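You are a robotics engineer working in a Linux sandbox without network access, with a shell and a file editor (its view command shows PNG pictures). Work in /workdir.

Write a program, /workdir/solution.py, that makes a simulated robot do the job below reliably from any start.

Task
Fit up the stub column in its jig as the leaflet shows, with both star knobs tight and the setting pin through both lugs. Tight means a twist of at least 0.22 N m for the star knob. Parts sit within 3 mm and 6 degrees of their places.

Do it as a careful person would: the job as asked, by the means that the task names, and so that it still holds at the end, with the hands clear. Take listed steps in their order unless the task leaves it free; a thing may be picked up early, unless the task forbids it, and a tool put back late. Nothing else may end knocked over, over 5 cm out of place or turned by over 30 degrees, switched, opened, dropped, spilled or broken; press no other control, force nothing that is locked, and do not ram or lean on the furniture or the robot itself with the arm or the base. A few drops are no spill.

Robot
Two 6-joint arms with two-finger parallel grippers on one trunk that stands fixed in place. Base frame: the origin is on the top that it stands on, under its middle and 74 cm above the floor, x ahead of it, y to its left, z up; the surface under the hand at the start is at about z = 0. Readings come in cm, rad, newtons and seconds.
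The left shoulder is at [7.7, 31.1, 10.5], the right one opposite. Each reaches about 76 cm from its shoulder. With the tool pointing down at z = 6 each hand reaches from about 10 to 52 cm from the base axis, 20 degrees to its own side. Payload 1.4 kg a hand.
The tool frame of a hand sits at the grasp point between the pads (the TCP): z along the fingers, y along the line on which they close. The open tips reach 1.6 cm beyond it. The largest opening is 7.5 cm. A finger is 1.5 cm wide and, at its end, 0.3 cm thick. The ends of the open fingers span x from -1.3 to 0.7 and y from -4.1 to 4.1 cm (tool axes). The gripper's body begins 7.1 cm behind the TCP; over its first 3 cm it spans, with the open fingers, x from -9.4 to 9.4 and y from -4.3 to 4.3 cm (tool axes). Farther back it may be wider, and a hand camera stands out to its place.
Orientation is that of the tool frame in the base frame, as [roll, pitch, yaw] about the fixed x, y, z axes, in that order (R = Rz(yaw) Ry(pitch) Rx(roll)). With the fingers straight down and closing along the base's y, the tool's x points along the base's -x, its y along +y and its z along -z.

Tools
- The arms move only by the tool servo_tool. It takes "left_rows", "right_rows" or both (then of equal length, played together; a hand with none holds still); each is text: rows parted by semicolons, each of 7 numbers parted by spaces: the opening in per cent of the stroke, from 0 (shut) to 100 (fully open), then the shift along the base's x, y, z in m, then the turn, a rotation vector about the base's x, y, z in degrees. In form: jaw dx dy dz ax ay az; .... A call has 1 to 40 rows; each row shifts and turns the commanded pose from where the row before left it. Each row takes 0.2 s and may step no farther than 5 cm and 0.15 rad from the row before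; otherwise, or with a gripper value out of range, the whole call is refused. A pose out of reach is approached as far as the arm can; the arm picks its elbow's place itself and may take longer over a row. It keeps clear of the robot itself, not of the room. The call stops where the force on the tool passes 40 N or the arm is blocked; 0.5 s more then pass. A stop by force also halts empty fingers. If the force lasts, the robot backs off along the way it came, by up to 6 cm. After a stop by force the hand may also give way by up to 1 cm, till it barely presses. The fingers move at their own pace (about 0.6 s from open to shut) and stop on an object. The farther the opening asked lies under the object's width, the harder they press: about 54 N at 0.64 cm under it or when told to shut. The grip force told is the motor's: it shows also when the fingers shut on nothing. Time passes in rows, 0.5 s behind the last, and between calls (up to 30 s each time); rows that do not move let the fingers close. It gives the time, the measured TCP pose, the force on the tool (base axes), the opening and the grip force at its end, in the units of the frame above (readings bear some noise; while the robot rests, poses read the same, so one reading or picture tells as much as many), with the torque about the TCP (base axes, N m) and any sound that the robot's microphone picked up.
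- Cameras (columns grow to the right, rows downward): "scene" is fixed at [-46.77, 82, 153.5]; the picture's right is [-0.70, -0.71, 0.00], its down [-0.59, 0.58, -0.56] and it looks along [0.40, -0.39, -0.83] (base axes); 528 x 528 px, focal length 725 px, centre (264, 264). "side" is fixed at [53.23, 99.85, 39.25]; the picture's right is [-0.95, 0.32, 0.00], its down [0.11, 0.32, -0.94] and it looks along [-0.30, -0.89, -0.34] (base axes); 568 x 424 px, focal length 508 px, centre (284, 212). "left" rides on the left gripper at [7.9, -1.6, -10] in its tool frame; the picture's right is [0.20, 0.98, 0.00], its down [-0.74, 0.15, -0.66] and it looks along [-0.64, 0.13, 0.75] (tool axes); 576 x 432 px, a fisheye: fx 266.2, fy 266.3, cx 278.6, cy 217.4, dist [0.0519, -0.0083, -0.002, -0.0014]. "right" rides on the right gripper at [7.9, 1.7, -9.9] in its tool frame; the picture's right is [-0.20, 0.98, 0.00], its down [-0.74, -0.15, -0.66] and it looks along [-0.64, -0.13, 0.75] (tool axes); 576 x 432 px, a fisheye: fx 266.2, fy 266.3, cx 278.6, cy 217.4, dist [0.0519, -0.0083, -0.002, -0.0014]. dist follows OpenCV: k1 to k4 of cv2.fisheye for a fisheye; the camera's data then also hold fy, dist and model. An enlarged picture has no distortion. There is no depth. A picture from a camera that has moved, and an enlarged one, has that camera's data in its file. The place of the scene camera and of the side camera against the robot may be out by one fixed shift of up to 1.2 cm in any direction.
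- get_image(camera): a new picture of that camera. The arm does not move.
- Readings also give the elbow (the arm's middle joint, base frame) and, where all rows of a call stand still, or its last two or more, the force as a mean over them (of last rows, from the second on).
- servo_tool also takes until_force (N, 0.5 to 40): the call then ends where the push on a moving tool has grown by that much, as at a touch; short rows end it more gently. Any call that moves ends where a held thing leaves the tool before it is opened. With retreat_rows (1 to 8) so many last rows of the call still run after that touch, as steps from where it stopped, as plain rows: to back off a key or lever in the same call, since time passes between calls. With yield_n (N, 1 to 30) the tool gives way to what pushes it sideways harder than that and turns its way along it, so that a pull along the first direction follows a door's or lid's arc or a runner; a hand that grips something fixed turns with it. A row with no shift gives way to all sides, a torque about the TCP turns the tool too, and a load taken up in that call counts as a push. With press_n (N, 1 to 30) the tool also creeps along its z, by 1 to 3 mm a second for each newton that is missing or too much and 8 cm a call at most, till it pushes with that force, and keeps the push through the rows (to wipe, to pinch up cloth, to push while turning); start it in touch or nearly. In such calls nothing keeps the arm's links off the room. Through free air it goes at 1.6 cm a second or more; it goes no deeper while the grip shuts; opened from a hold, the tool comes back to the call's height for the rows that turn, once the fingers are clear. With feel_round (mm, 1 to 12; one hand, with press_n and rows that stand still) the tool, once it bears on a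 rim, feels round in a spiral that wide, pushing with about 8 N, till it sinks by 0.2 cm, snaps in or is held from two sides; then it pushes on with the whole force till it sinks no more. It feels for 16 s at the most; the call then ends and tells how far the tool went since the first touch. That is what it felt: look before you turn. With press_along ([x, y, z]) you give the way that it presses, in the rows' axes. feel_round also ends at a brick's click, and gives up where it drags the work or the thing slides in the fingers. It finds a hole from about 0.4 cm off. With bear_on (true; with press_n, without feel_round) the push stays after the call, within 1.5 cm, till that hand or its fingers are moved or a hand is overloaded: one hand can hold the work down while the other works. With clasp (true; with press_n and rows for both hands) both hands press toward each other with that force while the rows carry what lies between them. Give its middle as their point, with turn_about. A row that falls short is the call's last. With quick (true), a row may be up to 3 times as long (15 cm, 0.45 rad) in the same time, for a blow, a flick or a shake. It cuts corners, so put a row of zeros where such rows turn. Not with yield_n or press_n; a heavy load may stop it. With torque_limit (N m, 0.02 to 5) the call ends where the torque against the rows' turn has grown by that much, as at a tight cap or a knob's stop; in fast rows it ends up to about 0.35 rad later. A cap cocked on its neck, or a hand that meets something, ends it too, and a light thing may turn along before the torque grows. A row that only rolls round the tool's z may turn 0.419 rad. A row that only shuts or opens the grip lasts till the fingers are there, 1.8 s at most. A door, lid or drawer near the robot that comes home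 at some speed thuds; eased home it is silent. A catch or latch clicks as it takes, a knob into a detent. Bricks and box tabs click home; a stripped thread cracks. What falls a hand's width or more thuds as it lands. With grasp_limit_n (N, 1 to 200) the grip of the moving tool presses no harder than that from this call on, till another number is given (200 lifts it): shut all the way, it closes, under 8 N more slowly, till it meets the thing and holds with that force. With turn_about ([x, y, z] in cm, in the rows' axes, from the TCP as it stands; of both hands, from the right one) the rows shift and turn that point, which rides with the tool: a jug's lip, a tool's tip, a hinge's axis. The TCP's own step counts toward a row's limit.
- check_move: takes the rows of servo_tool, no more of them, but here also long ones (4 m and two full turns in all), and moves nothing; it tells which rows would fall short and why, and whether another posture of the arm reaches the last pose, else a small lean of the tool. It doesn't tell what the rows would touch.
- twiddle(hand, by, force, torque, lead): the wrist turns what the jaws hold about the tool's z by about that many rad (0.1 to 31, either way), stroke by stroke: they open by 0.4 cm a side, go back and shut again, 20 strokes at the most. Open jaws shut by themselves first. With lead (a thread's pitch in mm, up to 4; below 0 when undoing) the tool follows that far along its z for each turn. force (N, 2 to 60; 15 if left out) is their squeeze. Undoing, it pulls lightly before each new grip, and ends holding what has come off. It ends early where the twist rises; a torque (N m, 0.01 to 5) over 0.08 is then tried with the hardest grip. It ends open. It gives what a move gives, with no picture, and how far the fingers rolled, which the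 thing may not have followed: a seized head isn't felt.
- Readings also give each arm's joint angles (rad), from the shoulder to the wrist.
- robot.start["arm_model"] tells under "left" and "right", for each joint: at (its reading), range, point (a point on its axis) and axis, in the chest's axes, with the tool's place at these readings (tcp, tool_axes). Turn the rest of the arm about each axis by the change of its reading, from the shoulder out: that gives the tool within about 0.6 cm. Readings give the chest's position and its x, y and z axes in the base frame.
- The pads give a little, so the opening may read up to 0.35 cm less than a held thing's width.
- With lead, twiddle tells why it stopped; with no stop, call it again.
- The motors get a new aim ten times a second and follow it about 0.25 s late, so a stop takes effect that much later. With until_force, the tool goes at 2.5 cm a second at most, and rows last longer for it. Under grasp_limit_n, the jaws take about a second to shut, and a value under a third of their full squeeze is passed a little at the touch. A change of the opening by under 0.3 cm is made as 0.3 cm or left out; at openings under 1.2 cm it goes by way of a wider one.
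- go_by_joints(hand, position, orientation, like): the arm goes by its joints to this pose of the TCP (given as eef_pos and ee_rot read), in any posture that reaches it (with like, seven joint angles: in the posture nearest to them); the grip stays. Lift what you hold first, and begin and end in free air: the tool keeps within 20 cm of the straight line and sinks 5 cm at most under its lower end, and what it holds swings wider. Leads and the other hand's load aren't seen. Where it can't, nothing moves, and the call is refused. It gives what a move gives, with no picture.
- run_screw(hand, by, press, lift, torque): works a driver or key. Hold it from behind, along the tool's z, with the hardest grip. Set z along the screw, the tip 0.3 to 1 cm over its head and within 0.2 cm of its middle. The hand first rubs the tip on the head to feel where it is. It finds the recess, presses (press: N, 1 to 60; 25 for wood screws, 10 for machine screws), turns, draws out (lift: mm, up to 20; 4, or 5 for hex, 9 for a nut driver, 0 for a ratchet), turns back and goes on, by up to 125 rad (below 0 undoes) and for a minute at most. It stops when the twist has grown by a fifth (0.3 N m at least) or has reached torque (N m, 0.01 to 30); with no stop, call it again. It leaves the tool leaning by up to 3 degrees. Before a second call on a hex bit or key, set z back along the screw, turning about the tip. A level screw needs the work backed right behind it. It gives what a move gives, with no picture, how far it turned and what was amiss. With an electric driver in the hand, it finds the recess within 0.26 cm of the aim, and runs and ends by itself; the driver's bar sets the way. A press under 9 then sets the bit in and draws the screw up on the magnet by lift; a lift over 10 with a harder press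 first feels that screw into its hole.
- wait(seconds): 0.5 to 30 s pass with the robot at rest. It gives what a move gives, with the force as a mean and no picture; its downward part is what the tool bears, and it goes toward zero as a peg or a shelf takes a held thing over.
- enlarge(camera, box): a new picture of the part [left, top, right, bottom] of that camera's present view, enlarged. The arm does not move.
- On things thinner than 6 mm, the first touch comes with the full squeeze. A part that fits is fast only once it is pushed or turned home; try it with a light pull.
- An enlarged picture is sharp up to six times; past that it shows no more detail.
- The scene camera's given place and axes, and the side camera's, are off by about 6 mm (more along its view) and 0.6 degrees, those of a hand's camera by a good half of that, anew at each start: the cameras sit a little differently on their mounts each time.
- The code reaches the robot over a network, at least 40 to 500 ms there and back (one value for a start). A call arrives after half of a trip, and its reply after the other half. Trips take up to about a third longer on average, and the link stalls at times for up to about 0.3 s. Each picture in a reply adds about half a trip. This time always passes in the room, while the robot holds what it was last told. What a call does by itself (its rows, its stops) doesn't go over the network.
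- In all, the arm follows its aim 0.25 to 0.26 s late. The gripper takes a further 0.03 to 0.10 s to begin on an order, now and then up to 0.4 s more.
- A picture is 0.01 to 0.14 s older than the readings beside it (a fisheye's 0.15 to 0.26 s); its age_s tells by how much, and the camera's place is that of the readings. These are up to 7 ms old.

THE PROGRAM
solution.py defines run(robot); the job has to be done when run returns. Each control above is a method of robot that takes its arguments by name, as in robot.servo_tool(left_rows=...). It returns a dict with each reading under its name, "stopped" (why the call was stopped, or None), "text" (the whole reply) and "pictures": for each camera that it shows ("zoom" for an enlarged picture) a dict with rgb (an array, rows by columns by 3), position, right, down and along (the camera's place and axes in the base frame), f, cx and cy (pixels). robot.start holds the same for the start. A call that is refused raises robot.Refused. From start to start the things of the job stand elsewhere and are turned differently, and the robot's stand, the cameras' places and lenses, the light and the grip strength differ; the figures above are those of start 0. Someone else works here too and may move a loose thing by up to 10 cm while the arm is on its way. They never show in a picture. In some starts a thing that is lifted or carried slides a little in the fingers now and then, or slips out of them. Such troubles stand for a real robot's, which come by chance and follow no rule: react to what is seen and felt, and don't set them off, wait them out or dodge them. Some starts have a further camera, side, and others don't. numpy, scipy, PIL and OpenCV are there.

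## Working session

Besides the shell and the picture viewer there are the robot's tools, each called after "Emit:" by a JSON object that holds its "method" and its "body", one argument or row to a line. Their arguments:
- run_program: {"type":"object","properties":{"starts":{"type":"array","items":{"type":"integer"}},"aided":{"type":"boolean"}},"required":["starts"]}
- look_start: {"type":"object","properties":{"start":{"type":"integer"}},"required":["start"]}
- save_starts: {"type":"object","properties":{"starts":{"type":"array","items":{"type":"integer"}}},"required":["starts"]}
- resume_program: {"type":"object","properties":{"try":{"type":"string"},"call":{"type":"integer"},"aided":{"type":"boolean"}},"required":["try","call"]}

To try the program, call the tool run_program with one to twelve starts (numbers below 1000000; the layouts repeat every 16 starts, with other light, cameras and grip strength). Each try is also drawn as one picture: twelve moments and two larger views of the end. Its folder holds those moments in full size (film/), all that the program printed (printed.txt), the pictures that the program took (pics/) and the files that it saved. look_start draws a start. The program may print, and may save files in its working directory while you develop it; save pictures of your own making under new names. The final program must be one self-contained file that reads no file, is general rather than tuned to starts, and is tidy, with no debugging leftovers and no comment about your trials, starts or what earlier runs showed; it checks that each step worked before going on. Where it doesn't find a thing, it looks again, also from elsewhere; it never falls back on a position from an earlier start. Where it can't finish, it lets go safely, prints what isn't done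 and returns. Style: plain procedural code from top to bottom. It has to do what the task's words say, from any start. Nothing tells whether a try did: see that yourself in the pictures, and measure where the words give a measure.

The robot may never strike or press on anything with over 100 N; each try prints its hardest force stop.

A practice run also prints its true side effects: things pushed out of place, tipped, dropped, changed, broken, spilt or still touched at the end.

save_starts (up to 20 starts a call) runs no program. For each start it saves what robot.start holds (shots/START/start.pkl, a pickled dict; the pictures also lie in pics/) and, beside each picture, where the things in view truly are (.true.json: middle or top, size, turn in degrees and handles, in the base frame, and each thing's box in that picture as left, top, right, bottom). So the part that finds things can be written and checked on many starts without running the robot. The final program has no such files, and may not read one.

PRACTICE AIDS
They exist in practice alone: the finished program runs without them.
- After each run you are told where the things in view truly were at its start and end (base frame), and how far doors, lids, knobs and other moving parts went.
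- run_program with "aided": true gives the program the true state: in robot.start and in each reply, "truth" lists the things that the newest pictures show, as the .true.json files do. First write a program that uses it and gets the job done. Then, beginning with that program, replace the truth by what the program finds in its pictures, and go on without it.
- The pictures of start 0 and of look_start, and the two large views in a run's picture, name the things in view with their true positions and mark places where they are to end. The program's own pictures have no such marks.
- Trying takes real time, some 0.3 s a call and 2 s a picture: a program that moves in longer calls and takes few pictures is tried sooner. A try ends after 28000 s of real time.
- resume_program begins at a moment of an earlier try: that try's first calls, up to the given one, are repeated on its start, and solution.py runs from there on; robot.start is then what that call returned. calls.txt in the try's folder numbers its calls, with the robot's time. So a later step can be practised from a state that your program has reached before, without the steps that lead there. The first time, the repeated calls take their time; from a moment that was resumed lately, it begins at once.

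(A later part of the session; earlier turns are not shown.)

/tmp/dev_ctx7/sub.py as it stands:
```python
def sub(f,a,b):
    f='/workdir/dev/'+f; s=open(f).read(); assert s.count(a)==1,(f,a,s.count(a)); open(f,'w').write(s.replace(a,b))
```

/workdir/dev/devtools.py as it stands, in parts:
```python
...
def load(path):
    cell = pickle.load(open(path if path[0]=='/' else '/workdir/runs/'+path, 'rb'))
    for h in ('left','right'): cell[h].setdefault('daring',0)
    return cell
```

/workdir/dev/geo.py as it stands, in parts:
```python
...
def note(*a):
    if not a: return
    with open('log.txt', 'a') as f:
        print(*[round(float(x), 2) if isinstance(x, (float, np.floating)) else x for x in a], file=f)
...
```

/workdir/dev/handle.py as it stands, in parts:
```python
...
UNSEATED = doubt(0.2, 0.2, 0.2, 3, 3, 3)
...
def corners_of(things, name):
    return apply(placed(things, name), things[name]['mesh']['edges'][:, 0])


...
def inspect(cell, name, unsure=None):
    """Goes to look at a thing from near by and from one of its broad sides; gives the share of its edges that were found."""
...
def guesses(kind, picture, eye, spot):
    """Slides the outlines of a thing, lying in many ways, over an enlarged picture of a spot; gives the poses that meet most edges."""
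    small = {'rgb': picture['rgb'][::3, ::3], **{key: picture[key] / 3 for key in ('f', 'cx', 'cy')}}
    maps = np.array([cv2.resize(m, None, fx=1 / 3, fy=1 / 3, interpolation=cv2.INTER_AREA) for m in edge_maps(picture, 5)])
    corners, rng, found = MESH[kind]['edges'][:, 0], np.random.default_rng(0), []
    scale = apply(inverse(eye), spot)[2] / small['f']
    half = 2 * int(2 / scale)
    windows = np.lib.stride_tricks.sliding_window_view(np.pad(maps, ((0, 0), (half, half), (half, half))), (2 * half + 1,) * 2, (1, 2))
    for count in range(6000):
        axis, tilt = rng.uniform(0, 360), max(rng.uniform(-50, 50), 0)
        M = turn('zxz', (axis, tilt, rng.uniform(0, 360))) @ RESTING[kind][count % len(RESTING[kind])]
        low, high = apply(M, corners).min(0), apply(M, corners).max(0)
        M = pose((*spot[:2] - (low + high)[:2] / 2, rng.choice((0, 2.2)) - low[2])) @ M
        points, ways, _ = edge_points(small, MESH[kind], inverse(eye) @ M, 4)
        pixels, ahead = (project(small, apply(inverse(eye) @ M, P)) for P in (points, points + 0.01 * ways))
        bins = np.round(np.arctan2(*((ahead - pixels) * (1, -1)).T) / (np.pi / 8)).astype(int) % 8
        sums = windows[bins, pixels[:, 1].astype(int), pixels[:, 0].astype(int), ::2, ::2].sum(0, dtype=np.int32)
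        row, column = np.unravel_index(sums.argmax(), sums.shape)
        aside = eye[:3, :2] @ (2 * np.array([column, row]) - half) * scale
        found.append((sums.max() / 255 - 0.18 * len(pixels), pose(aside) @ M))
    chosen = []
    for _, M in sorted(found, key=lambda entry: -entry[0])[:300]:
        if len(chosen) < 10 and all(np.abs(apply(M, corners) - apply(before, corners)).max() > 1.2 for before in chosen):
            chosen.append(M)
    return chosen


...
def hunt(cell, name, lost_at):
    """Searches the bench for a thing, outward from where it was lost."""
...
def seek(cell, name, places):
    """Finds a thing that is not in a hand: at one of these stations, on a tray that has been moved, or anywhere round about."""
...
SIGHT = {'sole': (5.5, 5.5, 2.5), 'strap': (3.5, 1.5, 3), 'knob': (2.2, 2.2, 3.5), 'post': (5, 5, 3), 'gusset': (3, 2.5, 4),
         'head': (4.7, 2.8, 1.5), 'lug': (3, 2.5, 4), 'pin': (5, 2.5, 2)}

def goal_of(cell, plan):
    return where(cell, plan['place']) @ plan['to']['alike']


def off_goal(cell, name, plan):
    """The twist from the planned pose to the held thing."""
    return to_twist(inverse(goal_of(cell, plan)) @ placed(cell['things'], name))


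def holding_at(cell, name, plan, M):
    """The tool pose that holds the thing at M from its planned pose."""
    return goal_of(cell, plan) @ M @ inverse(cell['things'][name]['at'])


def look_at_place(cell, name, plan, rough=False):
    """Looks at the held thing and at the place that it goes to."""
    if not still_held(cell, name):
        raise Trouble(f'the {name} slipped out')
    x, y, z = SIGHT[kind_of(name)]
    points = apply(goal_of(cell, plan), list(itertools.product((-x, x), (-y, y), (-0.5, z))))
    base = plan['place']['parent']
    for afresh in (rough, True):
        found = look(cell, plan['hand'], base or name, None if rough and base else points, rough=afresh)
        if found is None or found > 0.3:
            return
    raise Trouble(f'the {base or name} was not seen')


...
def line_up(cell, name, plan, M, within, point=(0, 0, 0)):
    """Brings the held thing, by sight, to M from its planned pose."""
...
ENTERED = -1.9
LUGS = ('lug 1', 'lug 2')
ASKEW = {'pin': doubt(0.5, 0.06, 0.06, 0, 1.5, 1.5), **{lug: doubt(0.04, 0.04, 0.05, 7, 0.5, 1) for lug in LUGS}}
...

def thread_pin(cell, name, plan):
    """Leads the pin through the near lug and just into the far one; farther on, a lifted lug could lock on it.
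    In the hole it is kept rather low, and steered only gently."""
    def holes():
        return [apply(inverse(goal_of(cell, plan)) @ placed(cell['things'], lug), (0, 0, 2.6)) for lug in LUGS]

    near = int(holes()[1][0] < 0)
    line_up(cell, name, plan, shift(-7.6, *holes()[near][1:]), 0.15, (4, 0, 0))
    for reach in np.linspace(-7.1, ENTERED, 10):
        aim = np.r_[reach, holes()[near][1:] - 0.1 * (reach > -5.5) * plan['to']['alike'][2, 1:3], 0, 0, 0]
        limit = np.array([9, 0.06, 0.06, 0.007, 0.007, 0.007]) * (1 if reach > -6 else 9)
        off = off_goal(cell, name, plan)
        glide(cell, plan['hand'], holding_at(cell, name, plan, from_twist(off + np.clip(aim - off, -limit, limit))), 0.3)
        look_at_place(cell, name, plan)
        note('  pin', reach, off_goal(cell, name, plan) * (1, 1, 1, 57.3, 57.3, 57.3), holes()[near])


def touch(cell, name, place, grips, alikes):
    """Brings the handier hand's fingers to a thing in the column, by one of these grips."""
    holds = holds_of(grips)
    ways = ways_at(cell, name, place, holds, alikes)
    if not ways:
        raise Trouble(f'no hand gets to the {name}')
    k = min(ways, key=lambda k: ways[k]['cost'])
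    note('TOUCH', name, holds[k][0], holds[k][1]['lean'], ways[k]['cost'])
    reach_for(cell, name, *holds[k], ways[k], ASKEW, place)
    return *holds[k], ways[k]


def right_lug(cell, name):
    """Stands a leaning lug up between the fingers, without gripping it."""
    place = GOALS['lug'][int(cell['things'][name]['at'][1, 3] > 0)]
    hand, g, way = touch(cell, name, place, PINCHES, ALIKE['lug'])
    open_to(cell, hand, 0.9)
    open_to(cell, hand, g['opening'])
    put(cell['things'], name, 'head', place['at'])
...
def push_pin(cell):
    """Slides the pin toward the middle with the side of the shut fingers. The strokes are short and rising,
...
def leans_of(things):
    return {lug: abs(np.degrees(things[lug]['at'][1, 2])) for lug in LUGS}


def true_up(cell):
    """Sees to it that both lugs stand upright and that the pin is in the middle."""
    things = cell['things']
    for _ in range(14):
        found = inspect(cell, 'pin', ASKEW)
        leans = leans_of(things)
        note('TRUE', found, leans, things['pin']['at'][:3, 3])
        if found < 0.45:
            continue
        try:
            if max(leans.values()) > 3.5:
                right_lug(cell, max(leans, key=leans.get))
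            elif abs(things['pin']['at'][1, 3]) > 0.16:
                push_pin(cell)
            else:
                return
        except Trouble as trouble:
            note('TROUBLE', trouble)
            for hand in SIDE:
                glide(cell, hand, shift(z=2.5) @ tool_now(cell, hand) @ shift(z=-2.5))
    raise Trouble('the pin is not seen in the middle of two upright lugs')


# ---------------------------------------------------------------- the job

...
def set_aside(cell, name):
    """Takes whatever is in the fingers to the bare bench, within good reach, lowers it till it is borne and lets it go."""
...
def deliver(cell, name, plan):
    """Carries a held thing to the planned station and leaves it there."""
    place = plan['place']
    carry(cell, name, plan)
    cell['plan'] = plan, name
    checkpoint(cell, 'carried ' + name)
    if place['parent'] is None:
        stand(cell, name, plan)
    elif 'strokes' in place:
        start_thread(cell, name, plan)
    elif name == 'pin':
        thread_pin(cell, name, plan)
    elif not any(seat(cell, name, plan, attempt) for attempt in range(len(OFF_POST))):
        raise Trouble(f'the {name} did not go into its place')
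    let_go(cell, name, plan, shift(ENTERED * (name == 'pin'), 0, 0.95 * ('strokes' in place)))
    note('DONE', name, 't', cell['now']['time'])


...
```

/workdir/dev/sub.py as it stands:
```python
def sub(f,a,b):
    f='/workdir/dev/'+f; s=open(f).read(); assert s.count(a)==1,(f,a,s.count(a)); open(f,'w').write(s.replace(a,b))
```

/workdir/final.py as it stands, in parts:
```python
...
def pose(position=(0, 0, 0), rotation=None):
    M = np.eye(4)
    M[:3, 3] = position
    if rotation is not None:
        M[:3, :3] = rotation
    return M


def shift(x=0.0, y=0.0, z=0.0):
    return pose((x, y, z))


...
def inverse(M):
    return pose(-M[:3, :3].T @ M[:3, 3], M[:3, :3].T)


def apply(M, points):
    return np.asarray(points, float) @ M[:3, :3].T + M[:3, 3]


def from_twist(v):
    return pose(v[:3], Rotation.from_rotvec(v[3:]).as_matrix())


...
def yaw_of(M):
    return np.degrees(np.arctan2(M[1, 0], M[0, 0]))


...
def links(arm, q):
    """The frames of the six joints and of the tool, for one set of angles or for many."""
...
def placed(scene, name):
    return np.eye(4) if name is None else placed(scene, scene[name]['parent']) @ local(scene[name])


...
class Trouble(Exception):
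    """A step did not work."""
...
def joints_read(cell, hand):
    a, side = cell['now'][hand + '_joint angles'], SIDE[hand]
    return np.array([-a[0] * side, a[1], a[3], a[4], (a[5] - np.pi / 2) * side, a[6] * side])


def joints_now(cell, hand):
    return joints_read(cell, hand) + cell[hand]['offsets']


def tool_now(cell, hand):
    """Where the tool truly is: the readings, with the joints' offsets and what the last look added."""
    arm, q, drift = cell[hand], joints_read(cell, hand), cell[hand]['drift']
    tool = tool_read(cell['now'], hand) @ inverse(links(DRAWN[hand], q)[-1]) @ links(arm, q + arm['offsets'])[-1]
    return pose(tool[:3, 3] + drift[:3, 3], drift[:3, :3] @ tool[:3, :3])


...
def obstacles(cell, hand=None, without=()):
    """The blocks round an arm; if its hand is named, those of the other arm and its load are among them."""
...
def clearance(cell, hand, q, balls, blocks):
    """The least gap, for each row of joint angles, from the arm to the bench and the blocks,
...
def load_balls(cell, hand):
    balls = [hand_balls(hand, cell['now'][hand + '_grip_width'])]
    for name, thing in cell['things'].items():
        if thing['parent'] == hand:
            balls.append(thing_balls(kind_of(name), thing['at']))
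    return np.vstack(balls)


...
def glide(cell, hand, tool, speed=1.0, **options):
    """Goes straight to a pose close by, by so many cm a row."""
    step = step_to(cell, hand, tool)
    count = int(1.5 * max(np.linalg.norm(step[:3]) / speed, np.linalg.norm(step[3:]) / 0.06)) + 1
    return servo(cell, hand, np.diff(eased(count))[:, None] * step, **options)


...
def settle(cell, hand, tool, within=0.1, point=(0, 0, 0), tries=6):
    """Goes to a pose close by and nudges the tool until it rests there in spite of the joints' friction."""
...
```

View /tmp/a.png

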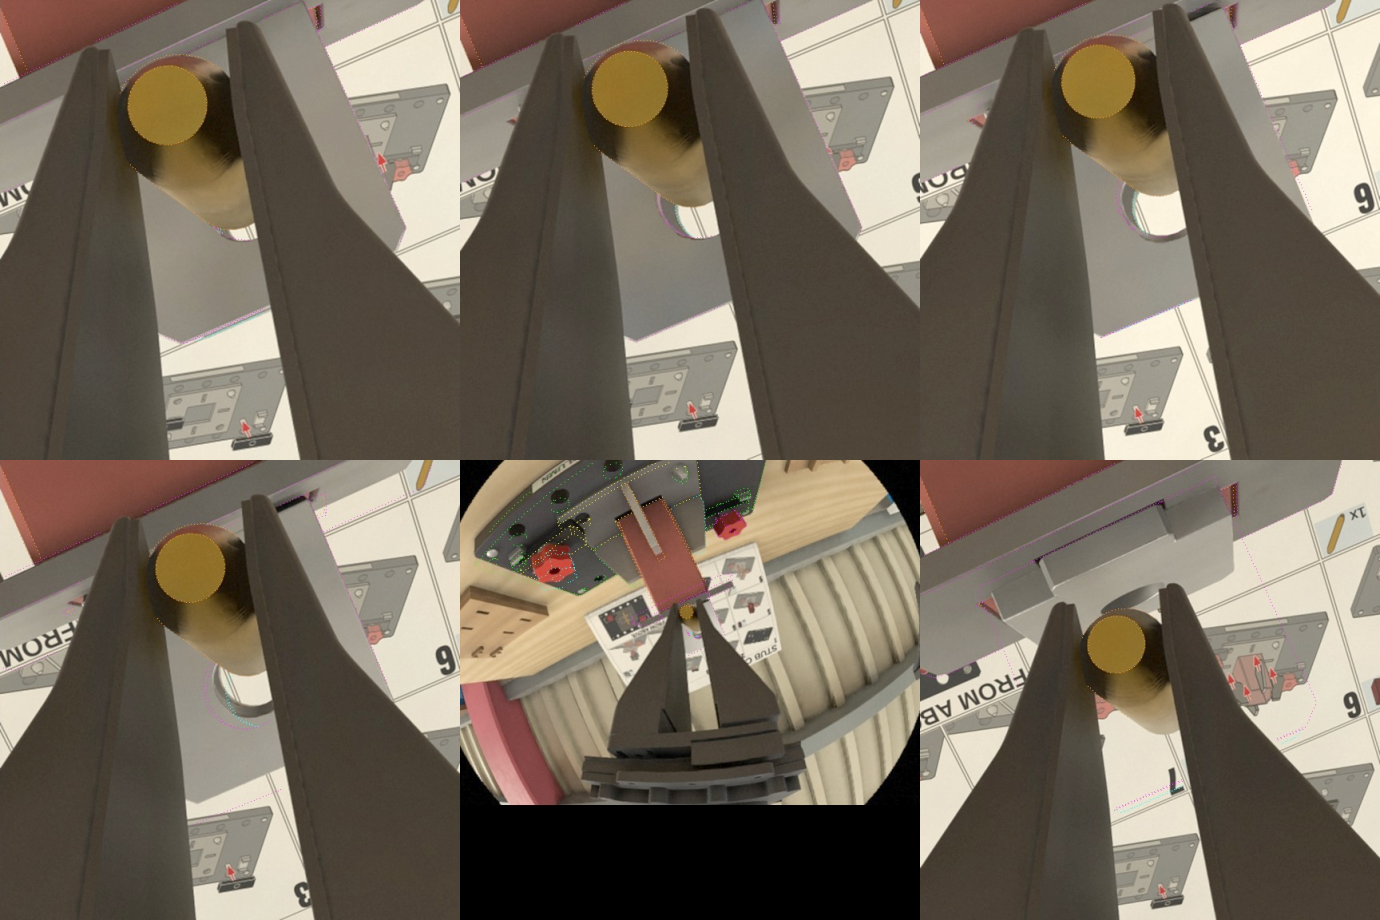

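```bash
cd /workdir; for d in runs/04[345]_*; do echo "$(basename $d | sed 's/_start/:/') $(grep '^PICK pin' $d/log.txt | head -1| cut -d' ' -f3,5) $(grep '^  pin ' $d/log.txt | head -10 | python -c "
import sys,re
o=[]
for l in sys.stdin:
    v=[float(x) for x in re.findall(r'-?\d+\.\d*(?:e-?\d+)?',l)]
    o.append(f'{v[1]-v[0]:+.1f},{v[2]-v[8]:+.2f},{v[3]-v[9]:+.2f}'.replace('0.','.'))
print(' '.join(o))")"; done
```

```text
043:305 right 45 +.0,-.05,+.06 -.2,-.04,-.03 +.1,-.07,+.05 +.1,+.11,+.07 -.0,+.11,+.13 +.1,+.11,+.02 -.1,+.00,+.06 -.0,+.02,+.07 +.2,-.01,+.05 +.1,+.07,+.05
043:307 right 45 -.4,+.21,+.11 +.0,+.22,+.32 -.0,+.14,+.15 -.1,+.02,+.10 +.1,+.07,+.14 +.0,+.07,+.15 +.0,-.01,+.11 -.1,-.03,+.08 -.0,-.01,+.00 +.1,+.03,-.02
043:308 right 0 -.1,+.47,-.44 -.1,-.14,+.24 +.0,-.07,+.10 -.0,+.07,+.07 +.1,+.01,+.08 -.1,+.04,-.04 +.1,+.10,-.11 -.1,+.10,-.08 +.0,+.03,+.06 +.0,+.07,-.04
043:310 right 0 -.2,+.33,-.14 -.1,+.09,+.20 -.0,+.05,+.12 -.0,-.01,-.01 +.1,-.01,-.07 -.1,+.04,-.06 +.1,+.02,-.10 -.1,+.03,-.09 +.0,+.09,-.01 -.0,+.06,-.04
043:311 right 0 -.1,+.06,+.06 -.2,-.08,+.02 +.1,-.04,+.04 -.0,+.07,-.03 +.1,+.05,-.07 -.0,+.04,-.11 -.1,+.08,-.05 +.1,+.06,-.04 +.1,+.08,-.02 -.1,+.06,-.05
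043:315 right 32 +.1,-.09,+.16 -.1,+.27,+.01 -.1,+.21,+.02 +.0,+.05,+.02 +.2,+.04,-.06 -.1,+.10,-.06 -.1,-.04,-.05 +.0,-.04,-.07 +.0,-.07,-.01 -.1,-.05,-.01
043:317 left 45 -.2,+.01,+.10 -.0,+.05,-.06 +.0,+.06,+.04 -.1,-.09,+.03 +.2,-.07,-.01 +.1,-.04,+.02 -.1,-.06,+.00 +.1,-.06,-.02 -.1,-.04,-.02 +.1,+.00,+.03
043:334 right 45 +.0,+.08,-.05 -.1,+.00,-.09 -.1,-.06,+.02 +.1,+.07,+.12 -.0,+.07,+.10 -.0,+.10,+.03 +.1,+.04,+.05 -.1,+.01,+.04 +.2,+.10,+.01 -.1,+.08,+.04
044:400 right 45 -.1,+.03,+.26 +.1,+.01,+.13 +.0,+.03,+.02 -.1,+.05,+.02 +.0,+.05,+.05 +.1,+.06,+.05 +.1,+.06,-.02 -.2,-.03,+.04 -.1,-.02,+.07 -.0,+.04,+.11
044:402 left 45 -.1,-.05,+.05 +.1,-.05,+.04 -.1,+.05,-.05 +.0,-.10,+.00 +.1,-.11,-.03 -.0,-.08,-.02 -.0,-.05,+.03 +.1,-.06,-.02 +.1,-.04,-.03 -.1,-.06,+.06
044:404 right 0 -.1,+.07,+.23 -.2,+.06,-.01 -.0,-.03,+.07 +.0,+.05,-.05 +.1,+.04,-.08 -.2,-.02,-.04 +.1,+.07,-.14 -.1,+.05,+.01 +.1,+.06,+.02 +.0,-.01,+.00
044:408 right 45 -.0,-.04,-.06 -.0,+.13,+.31 +.1,+.10,+.36 -.1,+.14,+.22 -.1,+.12,+.21 +.1,+.07,+.16 +.1,+.09,+.08 -.0,+.02,+.09 -.1,+.04,+.09 +.0,+.01,+.10
044:409 left 45 -.1,+.01,-.09 +.0,+.00,-.03 -.1,+.04,+.03 +.2,-.12,+.11 -.1,-.06,+.16 +.1,-.05,+.04 -.1,-.10,+.04 -.1,-.02,+.03 +.1,-.11,-.02 +.0,-.04,+.09
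044:410 right 45 -.1,+.00,-.09 +.0,+.11,-.04 -.0,+.05,-.07 +.1,+.10,-.00 +.0,+.08,+.12 -.1,+.06,+.06 +.0,+.00,+.07 +.0,-.02,+.07 -.1,+.03,+.04 +.1,+.08,+.01
044:412 right 45 -.2,+.16,+.11 +.1,-.09,+.07 +.1,+.01,-.04 -.0,+.04,+.03 +.1,+.08,+.06 -.0,+.09,+.05 +.1,+.08,+.06 +.1,+.07,+.07 -.0,+.04,+.07 +.0,+.05,+.06
044:415 left 45 +.1,+.06,+.06 -.1,+.04,+.06 +.0,-.10,-.07 +.1,-.12,+.01 +.2,-.10,+.05 +.1,-.06,+.05 +.2,-.05,+.04 -.1,-.05,+.06 +.0,-.04,+.05 +.1,-.04,+.05
045:417 right 45 +.0,-.05,+.23 -.1,+.07,+.05 +.1,+.01,+.09 +.1,+.06,+.06 +.0,+.06,+.07 +.1,+.05,+.03 +.0,+.05,+.00 -.1,+.04,+.00 -.1,+.03,-.02 +.0,-.05,+.07
045:419 right 32 -.4,+.13,+.08 -.1,+.32,+.39 -.0,-.15,-.57 -.0,-.13,-.53 -.3,-.19,-.54 -.1,-.29,-.62 -.1,-.43,-.39 -.5,-.41,-.35 -1.2,-.54,-.48 -.2,-.18,-.06
045:421 right 45 -.4,+.03,-.15 +.0,+.05,-.39 -.1,+.08,-.42 -.6,+.04,-.50 -.4,+.28,-.92 +.6,+.43,-1.06 +.3,+.16,-.18 -.1,+.06,-.15 +.1,-.19,+.20 +.2,-.12,+.21
045:422 right 0 +.0,-.06,+.12 +.1,-.06,-.05 -.1,+.06,-.01 +.0,-.03,-.08 +.1,+.03,-.06 -.0,+.05,-.19 -.0,+.05,-.03 +.1,+.06,-.01 -.1,+.07,-.04 +.1,+.08,-.05
045:423 right 0 -.2,+.19,+.05 +.0,-.11,-.07 +.1,-.05,-.04 +.0,-.01,-.08 -.1,+.03,-.07 -.0,+.09,-.13 -.0,+.02,-.06 +.1,+.02,-.08 -.1,+.05,+.01 +.2,+.08,-.05
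045:427 left 32 -.0,-.09,+.01 -.0,+.12,-.18 +.0,+.04,-.20 -.1,+.02,-.08 +.3,-.08,-.02 +.0,-.10,+.00 +.0,-.03,+.02 -.0,-.01,+.01 +.0,+.01,+.01 +.1,+.01,+.10
045:429 left 45 -.1,-.12,-.17 -.0,+.04,-.01 +.0,-.01,+.08 +.2,-.11,+.04 +.2,-.02,+.07 -.2,-.08,+.02 -.1,-.05,+.01 +.3,-.05,-.03 +.0,-.04,-.03 -.0,-.03,+.05
045:430 right 45 -.2,-.03,+.12 -.0,-.02,+.16 -.1,-.03,+.29 -.0,+.05,+.29 +.0,+.05,+.17 +.1,+.08,+.08 +.1,+.07,+.07 -.1,+.04,+.08 -.1,-.01,+.09 -.1,+.05,+.11
```

```bash
cd /workdir; grep -n -B14 -A8 '^STOP.*\(force\|blocked\)' runs/045_start427/log.txt | grep -v 'moved\|swings\|  slide' | cut -c1-260 | head -70; echo; grep -n '^PICK\|^TROUBLE\|^IN PLACE g\|^MEET\|^RECOG\|^DONE\|^SLID' runs/045_start417/log.txt | cut -c1-170 | sed -n 14,50p
```

```text
367-AGAIN knob 2 knob 2 0.26 0.67 -83.79 149.55
368-look 72 knob 2 kno2=0.67/547 hand [ 0.    0.   -0.01 -0.12  0.34 -0.  ]
370-  miss 0.49 0.87
371-look 73 knob 2 kno2=0.67/579 hand [-0.04  0.06 -0.14  0.01  0.07  0.  ]
373-  miss 0.41 0.42
374-look 74 knob 2 kno2=0.68/575 hand [-0.04  0.04 -0.11  0.08 -0.18  0.01]
376-  miss 0.3 0.38
377-  shut 3.27
378-look 75 knob 2 kno2=0.67/466 hand [-0.    0.02 -0.07 -0.18 -0.03  0.  ]
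380-  gripped [-0.31 -0.   -0.01  0.38  0.18  0.31]
381:STOP left stopped in row 3 (left hand): the force on the tool passed its limit at 40 N (the readings are from after the stop); the commanded pose is now the measured one [3.4, -5.3, 1.0] [39.49, -12.54, 4.02]
382-TROUBLE something is in the way of the left hand stopped in row 3 (left hand): the force on the tool passed its limit at 40 N (the readings are from after the stop); the commanded pose is now the measured one 69]
383-chest position: [0.02, -0.0, 10.49]
384-chest axes: [[1.0, 0.0, 0.0], [0.0, 1.0, 0.0], [0.0, 0.0, 1.0]]
385-stops so far: 1, the hardest at 40 N
386-stopped in row 3 (left hand): the force on the tool passed its limit at 40 N (the readings are from after the stop); the commanded pose is now the measured one
387-== checkpoint trouble 0 call 497 time 1006.9 MB 432
--
611-look 115 post post=0.65/517 hand [0. 0. 0. 0. 0. 0.]
613:STOP left stopped in row 16 (left hand): the arm was blocked; the commanded pose is now the measured one [0.0, 1.0, -4.7] [49.86, 65.55, 33.7]
614-TROUBLE the left arm was stopped on its way stopped in row 16 (left hand): the arm was blocked; the commanded pose is now the measured one ts allow a turn about the tool's z of: [2.269, -1.745]
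615-chest position: [0.02, -0.0, 10.49]
616-chest axes: [[1.0, 0.0, -0.0001], [0.0, 1.0, -0.0002], [0.0001, 0.0002, 1.0]]
617-stops so far: 2, the hardest at 40 N
618-stopped in row 16 (left hand): the arm was blocked; the commanded pose is now the measured one
619-== checkpoint trouble 1 call 760 time 1552.3 MB 432
620:STOP left stopped in row 9 (left hand): the arm was blocked; the commanded pose is now the measured one [-0.6, 0.7, -3.1] [50.75, 49.9, 27.69]
621-TROUBLE the left arm was stopped on its way stopped in row 9 (left hand): the arm was blocked; the commanded pose is now the measured one ints allow a turn about the tool's z of: [2.094, -1.92]
622-chest position: [0.02, -0.0, 10.49]
623-chest axes: [[1.0, 0.0, -0.0001], [0.0, 1.0, -0.0001], [0.0001, 0.0001, 1.0]]
624-stops so far: 3, the hardest at 40 N
625-stopped in row 9 (left hand): the arm was blocked; the commanded pose is now the measured one
626-== checkpoint trouble 2 call 762 time 1558.1 MB 432

636:DONE post t 1536.1
638:PICK gusset 4 right lean 45 cost 12.32 t 1536.1
708:IN PLACE gusset 4 0.04 [0. 0. 0. 0. 0. 0.]
713:IN PLACE gusset 4 0.12 [0. 0. 0. 0. 0. 0.]
714:TROUBLE the gusset 4 is not in its place None 
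723:RECOGNISE 134 gusset 4 0 [46.4  5.4  1.2] [0.93, 0.9, 0.93, 0.64] 0.93 128.0 [[-0.99  0.1  -0.03]
725:RECOGNISE 135 gusset 4 1 [45.67  5.32  0.1 ] [0.86, 0.84, 0.86, 0.37, 0.86, 0.86, 0.86, 0.84] 0.86 308.0 [[-0.99  0.1   0.  ]
731:PICK gusset 4 left lean 15 cost 4.65 t 1698.2
763:MEET left 9.8 165 7 [ 0.18 -0.36  2.52  0.57 -0.98  0.97] [ 1.27  0.32  1.76  0.11 -0.77 -0.91]
867:IN PLACE gusset 4 None [0. 0. 0. 0. 0. 0.]
872:IN PLACE gusset 4 0.73 [ 0.03 -0.02  0.06 -0.77  0.02 -0.03]
873:DONE gusset 4 t 1882.8
875:PICK gusset 2 right lean -12 cost 9.64 t 1882.8
939:IN PLACE gusset 2 0.67 [ 0.06 -0.15  0.    0.    0.   -0.35]
940:DONE gusset 2 t 1953.7
941:PICK gusset 2 left lean 45 cost 2.49 t 1953.7
997:IN PLACE gusset 2 0.78 [ 0.08  0.03  0.   -0.    1.08  0.11]
998:DONE gusset 2 t 2022.6
1000:PICK gusset 1 right lean 0 cost 6.86 t 2022.6
1059:SLID gusset 1 [ -0.06  -0.11  -0.54   3.73 -11.53   4.96]
1071:IN PLACE gusset 1 0.46 [-2.9  -0.81  0.    0.    0.    9.49]
1072:DONE gusset 1 t 2090.3
1073:PICK gusset 1 right lean 45 cost 2.55 t 2090.3
1076:TROUBLE the gusset 1 is not where it was None 
1085:RECOGNISE 193 gusset 1 0 [18.4 -1.8  1.2] [0.79, 0.9, 0.71, 0.79] 0.79 160.0 [[-0.77 -0.56 -0.31]
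1087:RECOGNISE 194 gusset 1 1 [18.52 -1.47  0.78] [0.52, 0.83, 0.48, 0.32, 0.82, 0.83, 0.24, 0.17] 0.83 251.0 [[ 0.81  0.59  0.  ]
1093:PICK gusset 1 left lean 15 cost 2.13 t 2163.8
1121:MEET left 15.7 21 -24 [-0.69  0.42  1.62 -0.64 -0.71  1.6 ] [ 0.13 -0.63  2.48 -0.34  0.22 -1.44]
1188:SLID gusset 1 [-0.17 -0.05  0.24 -0.3   1.16  0.14]
1201:IN PLACE gusset 1 0.67 [ 0.11 -0.47  0.    0.    0.   -0.07]
1202:DONE gusset 1 t 2299.1
1203:PICK gusset 1 left lean 45 cost 2.59 t 2299.1
1273:IN PLACE gusset 1 0.84 [ 0.11  0.03 -0.   -0.04  1.26 -0.32]
1274:DONE gusset 1 t 2388.9
1276:PICK gusset 3 right lean 12 cost 9.36 t 2388.9
1342:IN PLACE gusset 3 0.72 [ 0.28 -0.06  0.    0.    0.    0.15]
1343:DONE gusset 3 t 2465.0
```

```bash
cd /workdir; grep -n 'PICK knob 2' runs/045_start427/log.txt; sed -n 355,366p runs/045_start427/log.txt | cut -c1-200; sed -n 388,400p runs/045_start427/log.txt | grep -v 'slide' | cut -c1-200;  sed -n 590,640p runs/045_start427/log.txt | grep -v 'slide\|chest\|moved' | cut -c1-160; sed -n '494,498p;757,766p' runs/045_start427/calls.txt | cut -c1-330; sed -n 690,712p runs/045_start417/log.txt | grep -v slide | cut -c1-170; sed -n 1052,1071p runs/045_start417/log.txt | grep -v slide| cut -c1-170
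```

```text
359:PICK knob 2 left lean 12 cost 6.07 t 965.0
432:PICK knob 2 left lean 0 cost 2.85 t 1044.9
  torque 0.42 162.63
  torque 0.47 159.84
  torque 0.59 157.58
== checkpoint knob 1 call 467 time 965.0 MB 432
PICK knob 2 left lean 12 cost 6.07 t 965.0
look 70 knob 2 kno2=0.70/517 hand [-0.03  0.04 -0.16  1.08  0.   -0.  ]
   moved knob 2 [ 0.37 -0.47  0.    0.    0.   -0.19]
  miss 1.73 1.19
look 71 knob 2 kno2=0.68/536 hand [-0.03 -0.02  0.01  0.5  -0.03 -0.01]
   moved knob 2 [0.1  0.08 0.   0.   0.   0.1 ]
  miss 0.2 0.68
  miss 3.18 8.48
look 76 knob 2 kno2=0.63/298 hand [0. 0. 0. 0. 0. 0.]
   moved knob 2 [-0.07 -0.01  0.02 -0.17  1.47 -0.22]
look 114 post post=0.63/520 hand [0. 0. 0. 0. 0. 0.]
look 115 post post=0.65/517 hand [0. 0. 0. 0. 0. 0.]
STOP left stopped in row 16 (left hand): the arm was blocked; the commanded pose is now the measured one [0.0, 1.0, -4.7] [49.86, 65.55, 33.7]
TROUBLE the left arm was stopped on its way stopped in row 16 (left hand): the arm was blocked; the commanded pose is now the measured one ts allow a turn about
stops so far: 2, the hardest at 40 N
stopped in row 16 (left hand): the arm was blocked; the commanded pose is now the measured one
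== checkpoint trouble 1 call 760 time 1552.3 MB 432
STOP left stopped in row 9 (left hand): the arm was blocked; the commanded pose is now the measured one [-0.6, 0.7, -3.1] [50.75, 49.9, 27.69]
TROUBLE the left arm was stopped on its way stopped in row 9 (left hand): the arm was blocked; the commanded pose is now the measured one ints allow a turn abou
stops so far: 3, the hardest at 40 N
stopped in row 9 (left hand): the arm was blocked; the commanded pose is now the measured one
== checkpoint trouble 2 call 762 time 1558.1 MB 432
   swings [ 0.02 -0.1   0.01]
look 116 post post=0.68/376 hand [0. 0. 0. 0. 0. 0.]
494 1002.9 s get_image
495 1003.4 s enlarge
496 1005.6 s servo_tool
497 1006.9 s servo_tool
498 1009.4 s servo_tool
757 1546.2 s wait
758 1546.5 s get_image
759 1547.0 s enlarge
760 1552.3 s servo_tool
761 1555.0 s servo_tool
762 1558.1 s servo_tool
763 1561.1 s servo_tool
764 1563.7 s servo_tool
765 1565.0 s wait
766 1566.4 s wait
look 127 gusset 4 gus4=0.81/174 hand [0. 0. 0. 0. 0. 0.]
   moved gusset 4 [-0.04  0.   -0.02 -0.06 -0.05  0.01]
== checkpoint carried gusset 4 call 864 time 1600.4 MB 434
look 128 gusset 4 gus4=0.81/186 hand [0. 0. 0. 0. 0. 0.]
   moved gusset 4 [ 0.05 -0.    0.03 -0.06 -0.02 -0.05]
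  lined 0.05 0.28 [-0.   -0.    1.25 -0.06 -0.26 -0.09]
  stand 0.37
  stand 0.71
  stand 1.03
  stand 1.27
  stand 1.27
  stand 1.3
AGAIN gusset 4 gusset 4 0.11 0.04 -86.93 -41.43
look 129 gusset 4 gus4=0.04/115 hand [ 0.01  0.01  0.    0.04 -0.02  0.  ]
IN PLACE gusset 4 0.04 [0. 0. 0. 0. 0. 0.]
AGAIN gusset 4 gusset 4 0.17 0.12 -11.82 -8.56
look 130 gusset 4 gus4=0.12/31 hand [-0.1   0.03 -0.06 -0.01  0.19  0.06]
AGAIN gusset 4 gusset 4 0.03 0.12 -109.87 -71.62
look 131 gusset 4 gus4=0.12/254 hand [-0.03  0.    0.   -0.05  0.17  0.1 ]
look 186 gusset 1 gus1=0.75/258 hand [0. 0. 0. 0. 0. 0.]
   moved gusset 1 [ 0.    0.   -0.02  0.06 -0.21 -0.02]
== checkpoint carried gusset 1 call 1192 time 2066.9 MB 434
AGAIN gusset 1 gusset 1 0.56 0.58 36.57 42.35
look 187 gusset 1 gus1=0.58/232 hand [0. 0. 0. 0. 0. 0.]
   moved gusset 1 [-0.91  0.35  0.45  3.75 11.99 -4.76]
SLID gusset 1 [ -0.06  -0.11  -0.54   3.73 -11.53   4.96]
  lined 1.03 13.5 [-0.89  0.36  1.57  3.98 12.   -4.73]
AGAIN gusset 1 gusset 1 0.56 0.55 45.24 40.98
look 188 gusset 1 gus1=0.56/290 hand [0. 0. 0. 0. 0. 0.]
   moved gusset 1 [ 0.03 -0.   -0.01 -0.01 -0.25 -0.02]
  lined 0.18 0.52 [ 0.1  -0.03  1.06  0.38  0.35  0.06]
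  stand 0.33
  stand 0.36
  stand 0.38
AGAIN gusset 1 gusset 1 0.46 0.45 10.95 7.53
look 189 gusset 1 gus1=0.46/176 hand [-0.15 -0.22 -0.33  0.4   0.45 -0.18]
   moved gusset 1 [-2.9  -0.81  0.    0.    0.    9.49]
IN PLACE gusset 1 0.46 [-2.9  -0.81  0.    0.    0.    9.49]
```

```bash
cd /workdir; dev/S 045_start427:w75 045_start427:w76 045_start427:w115; cat > /tmp/p2.py <<'E'
import sys; sys.path.insert(0,'/workdir/dev')
from handle import *
from devtools import load
np.set_printoptions(precision=2,suppress=True,linewidth=160)
for f in ('trouble0','trouble1','trouble2'):
    cell=load(f'045_start427/cell_{f}.pkl'); h='left'
    q=joints_now(cell,h); fr=links(cell[h],q)
    print(f,q,'read',joints_read(cell,h),'tool',tool_now(cell,h)[:3,3],tool_now(cell,h)[:3,2],'elbow',fr[2][:3,3],'wrist',fr[3][:3,3], cell[h]['offsets'])
    print(clearance(cell,h,q,load_balls(cell,h),obstacles(cell,h)), cell['things']['leaflet']['at'][:3,3], yaw_of(cell['things']['leaflet']['at']), cell['plan'][0]['grip']['lean'], joints_now(cell,'right'))
E
python /tmp/p2.py
```

```text
trouble0 [-0.89  1.04  0.57  1.29 -0.05 -0.22] read [-0.89  1.05  0.58  1.15 -0.08 -0.19] tool [41.08 -9.89  2.07] [ 0.1  -0.19 -0.98] elbow [24.78 10.03 22.75] wrist [40.37 -9.18 27.65] [ 0.01 -0.01 -0.    0.14  0.03 -0.03]
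[1.39] [53.79 21.68  0.  ] 1.3546500261332974 12 [-0.48 -0.36  1.75  1.2  -0.01 -0.  ]
trouble1 [0.61 0.43 0.9  0.71 0.35 0.15] read [0.6  0.44 0.91 0.57 0.32 0.18] tool [50.49 64.01 30.7 ] [ 0.49  0.76 -0.42] elbow [19.76 36.66 33.47] wrist [38.12 49.41 45.15] [ 0.01 -0.01 -0.    0.14  0.03 -0.03]
[8.95] [53.79 21.68  0.  ] 1.3546500261332974 45 [-0.48 -0.36  1.75  1.2  -0.01 -0.  ]
trouble2 [0.35 0.16 1.35 0.72 0.25 0.  ] read [0.35 0.17 1.35 0.58 0.22 0.03] tool [50.9  48.91 25.06] [ 0.63  0.49 -0.59] elbow [15.06 31.46 35.48] wrist [37.67 39.76 42.97] [ 0.01 -0.01 -0.    0.14  0.03 -0.03]
[8.87] [53.79 21.68  0.  ] 1.3546500261332974 45 [-0.48 -0.36  1.75  1.2  -0.01 -0.  ]
```

View /tmp/a.png

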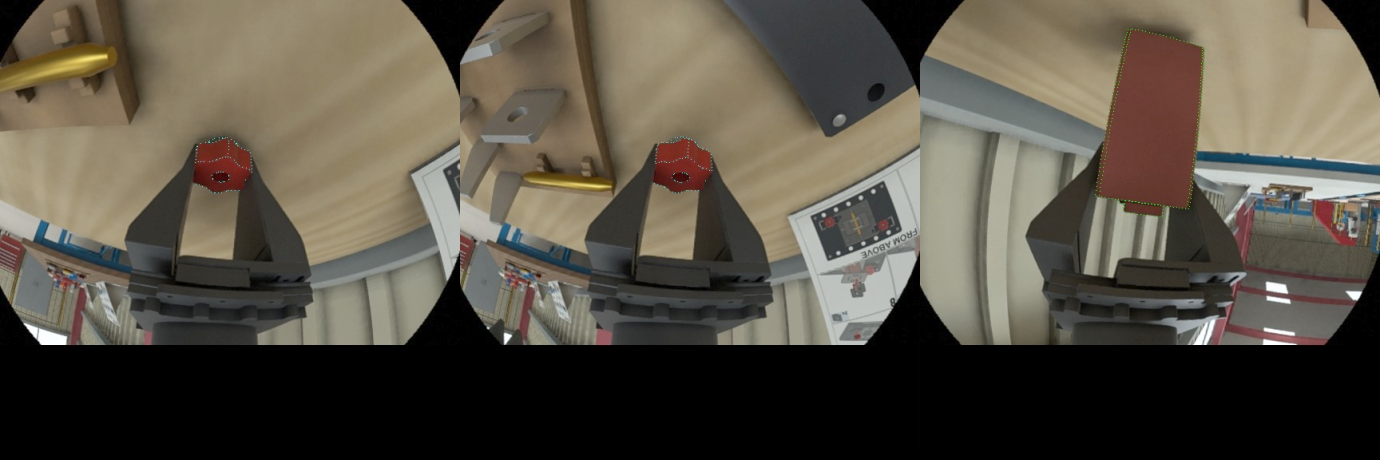

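```bash
cd /workdir/dev; cp handle.py /tmp/handle_045.py; cat > /tmp/e2.py <<'E'
import sys; sys.path.insert(0,'/workdir/dev')
from sub import sub
s=open('handle.py').read()
a=s.index('def thread_pin('); b=s.index('def touch(')
s=s[:a]+'''def thread_pin(cell, name, plan):
    """Leads the pin through the near lug and just into the far one; farther on, a lifted lug could lock on it.
    Its tip goes on only while it is seen before the hole. In the hole it is kept rather low, and steered only gently."""
    things, hand, tip = cell['things'], plan['hand'], (4.5, 0, 0)

    def state():
        """The pin's twist from its place, the near hole's middle, and how far beyond and beside that the tip is."""
        off = off_goal(cell, name, plan)
        hole = min((apply(inverse(goal_of(cell, plan)) @ placed(things, lug), (0, 0, 2.6)) for lug in LUGS), key=lambda point: point[0])
        error = apply(from_twist(off), tip) - hole
        note('  pin', off * (1, 1, 1, 57.3, 57.3, 57.3), error)
        return off, hole, error[0], np.linalg.norm(error[1:])

    line_up(cell, name, plan, shift(-7.3, *state()[1][1:]), 0.15, tip)
    for _ in range(16):
        off, hole, depth, astray = state()
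        if depth > 0.05 and astray < 0.3:
            break
        step = 0.3 if astray < 0.2 or depth < -0.95 else min(-0.6 - depth, 0)
        settle(cell, hand, holding_at(cell, name, plan, shift(off[0] + step, *hole[1:])), 0.1, apply(things[name]['at'], tip), 4)
        look_at_place(cell, name, plan)
    else:
        raise Trouble('the pin does not find the hole')
    for reach in np.linspace(off[0], ENTERED, 9)[1:]:
        aim = np.r_[reach, hole[1:] - 0.1 * plan['to']['alike'][2, 1:3], 0, 0, 0]
        limit = np.array([9, 0.06, 0.06, 0.007, 0.007, 0.007])
        glide(cell, hand, holding_at(cell, name, plan, from_twist(off + np.clip(aim - off, -limit, limit))), 0.3)
        look_at_place(cell, name, plan)
        off, hole, depth, astray = state()
        if reach - off[0] > 0.55 or np.linalg.norm(off[1:3] - hole[1:]) > 0.45:
            glide(cell, hand, pose(-(depth + 1.2) * goal_of(cell, plan)[:3, 0]) @ tool_now(cell, hand), 0.3)
            raise Trouble('the pin does not go straight through the lugs')


'''+s[b:]
open('handle.py','w').write(s)
sub('handle.py',"'pin': (5, 2.5, 2)}","'pin': (2.8, 2.5, 2)}")
sub('handle.py','''    base = plan['place']['parent']
''','''    if name == 'pin':
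        points = np.vstack([points, corners_of(cell['things'], name)])
    base = plan['place']['parent']
''')
sub('handle.py',"rng.choice((0, 2.2)) - low[2]","(spot[2] if spot[2] > 9 else rng.choice((0, 2.2))) - low[2]")
s=open('handle.py').read()
a=s.index('def true_up('); b=s.index('# ---------------------------------------------------------------- the job')
s=s[:a]+'''def upset(cell):
    """Tells whether a lug or the pin has come out of its place. If so, its step is no longer done, and it is found again."""
    def stays(name):
        return any(inspect(cell, name, {name: ASKEW.get(name, UNSEATED)}) > 0.4 for _ in range(3))

    lost = [name for name in (*LUGS, 'pin') if name in cell['done'] and not stays(name)]
    note('UPSET', lost)
    if lost and not stays('head'):
        del cell['done']['head']
        raise Trouble('the head has come off its tabs')
    for name in [name for name, thing in cell['things'].items() if lost and thing['parent'] in SIDE]:
        set_aside(cell, name)
        seek(cell, name, [dict(cell['things'][name])])
    places = {name: corners_of(cell['things'], name).mean(0) for name in lost}
    for name in lost:
        del cell['done'][name], cell['things'][name]
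    for name in lost:
        hunt(cell, name, places[name])
    return bool(lost)


def true_up(cell):
    """Sees to it that both lugs stand upright and that the pin is in the middle; tells whether they are all still in the column."""
    things = cell['things']
    for _ in range(14):
        found = inspect(cell, 'pin', ASKEW)
        leans = leans_of(things)
        note('TRUE', found, leans, things['pin']['at'][:3, 3])
        try:
            if found < 0.45:
                raise Trouble('the pin is not seen')
            if max(leans.values()) > 3.5:
                right_lug(cell, max(leans, key=leans.get))
            elif abs(things['pin']['at'][1, 3]) > 0.16:
                push_pin(cell)
            else:
                return not upset(cell)
        except Trouble as trouble:
            note('TROUBLE', trouble)
            for hand in SIDE:
                glide(cell, hand, shift(z=2.5) @ tool_now(cell, hand) @ shift(z=-2.5))
            if upset(cell):
                return False
    raise Trouble('the pin is not seen in the middle of two upright lugs')


'''+s[b:]
open('handle.py','w').write(s)
E
python /tmp/e2.py; grep -n 'def bring' -A62 handle.py | head -5
```

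```text
1022:def bring(cell, name, goal, stops):
1023-    """Gets a thing to its goal from wherever it is, and begins afresh after a mishap."""
1024-    source, misses = dict(cell['things'][name]), 0
1025-    for _ in range(16):
1026-        plan, misses = next_move(cell, name, goal, stops, misses == 3), misses % 3
```

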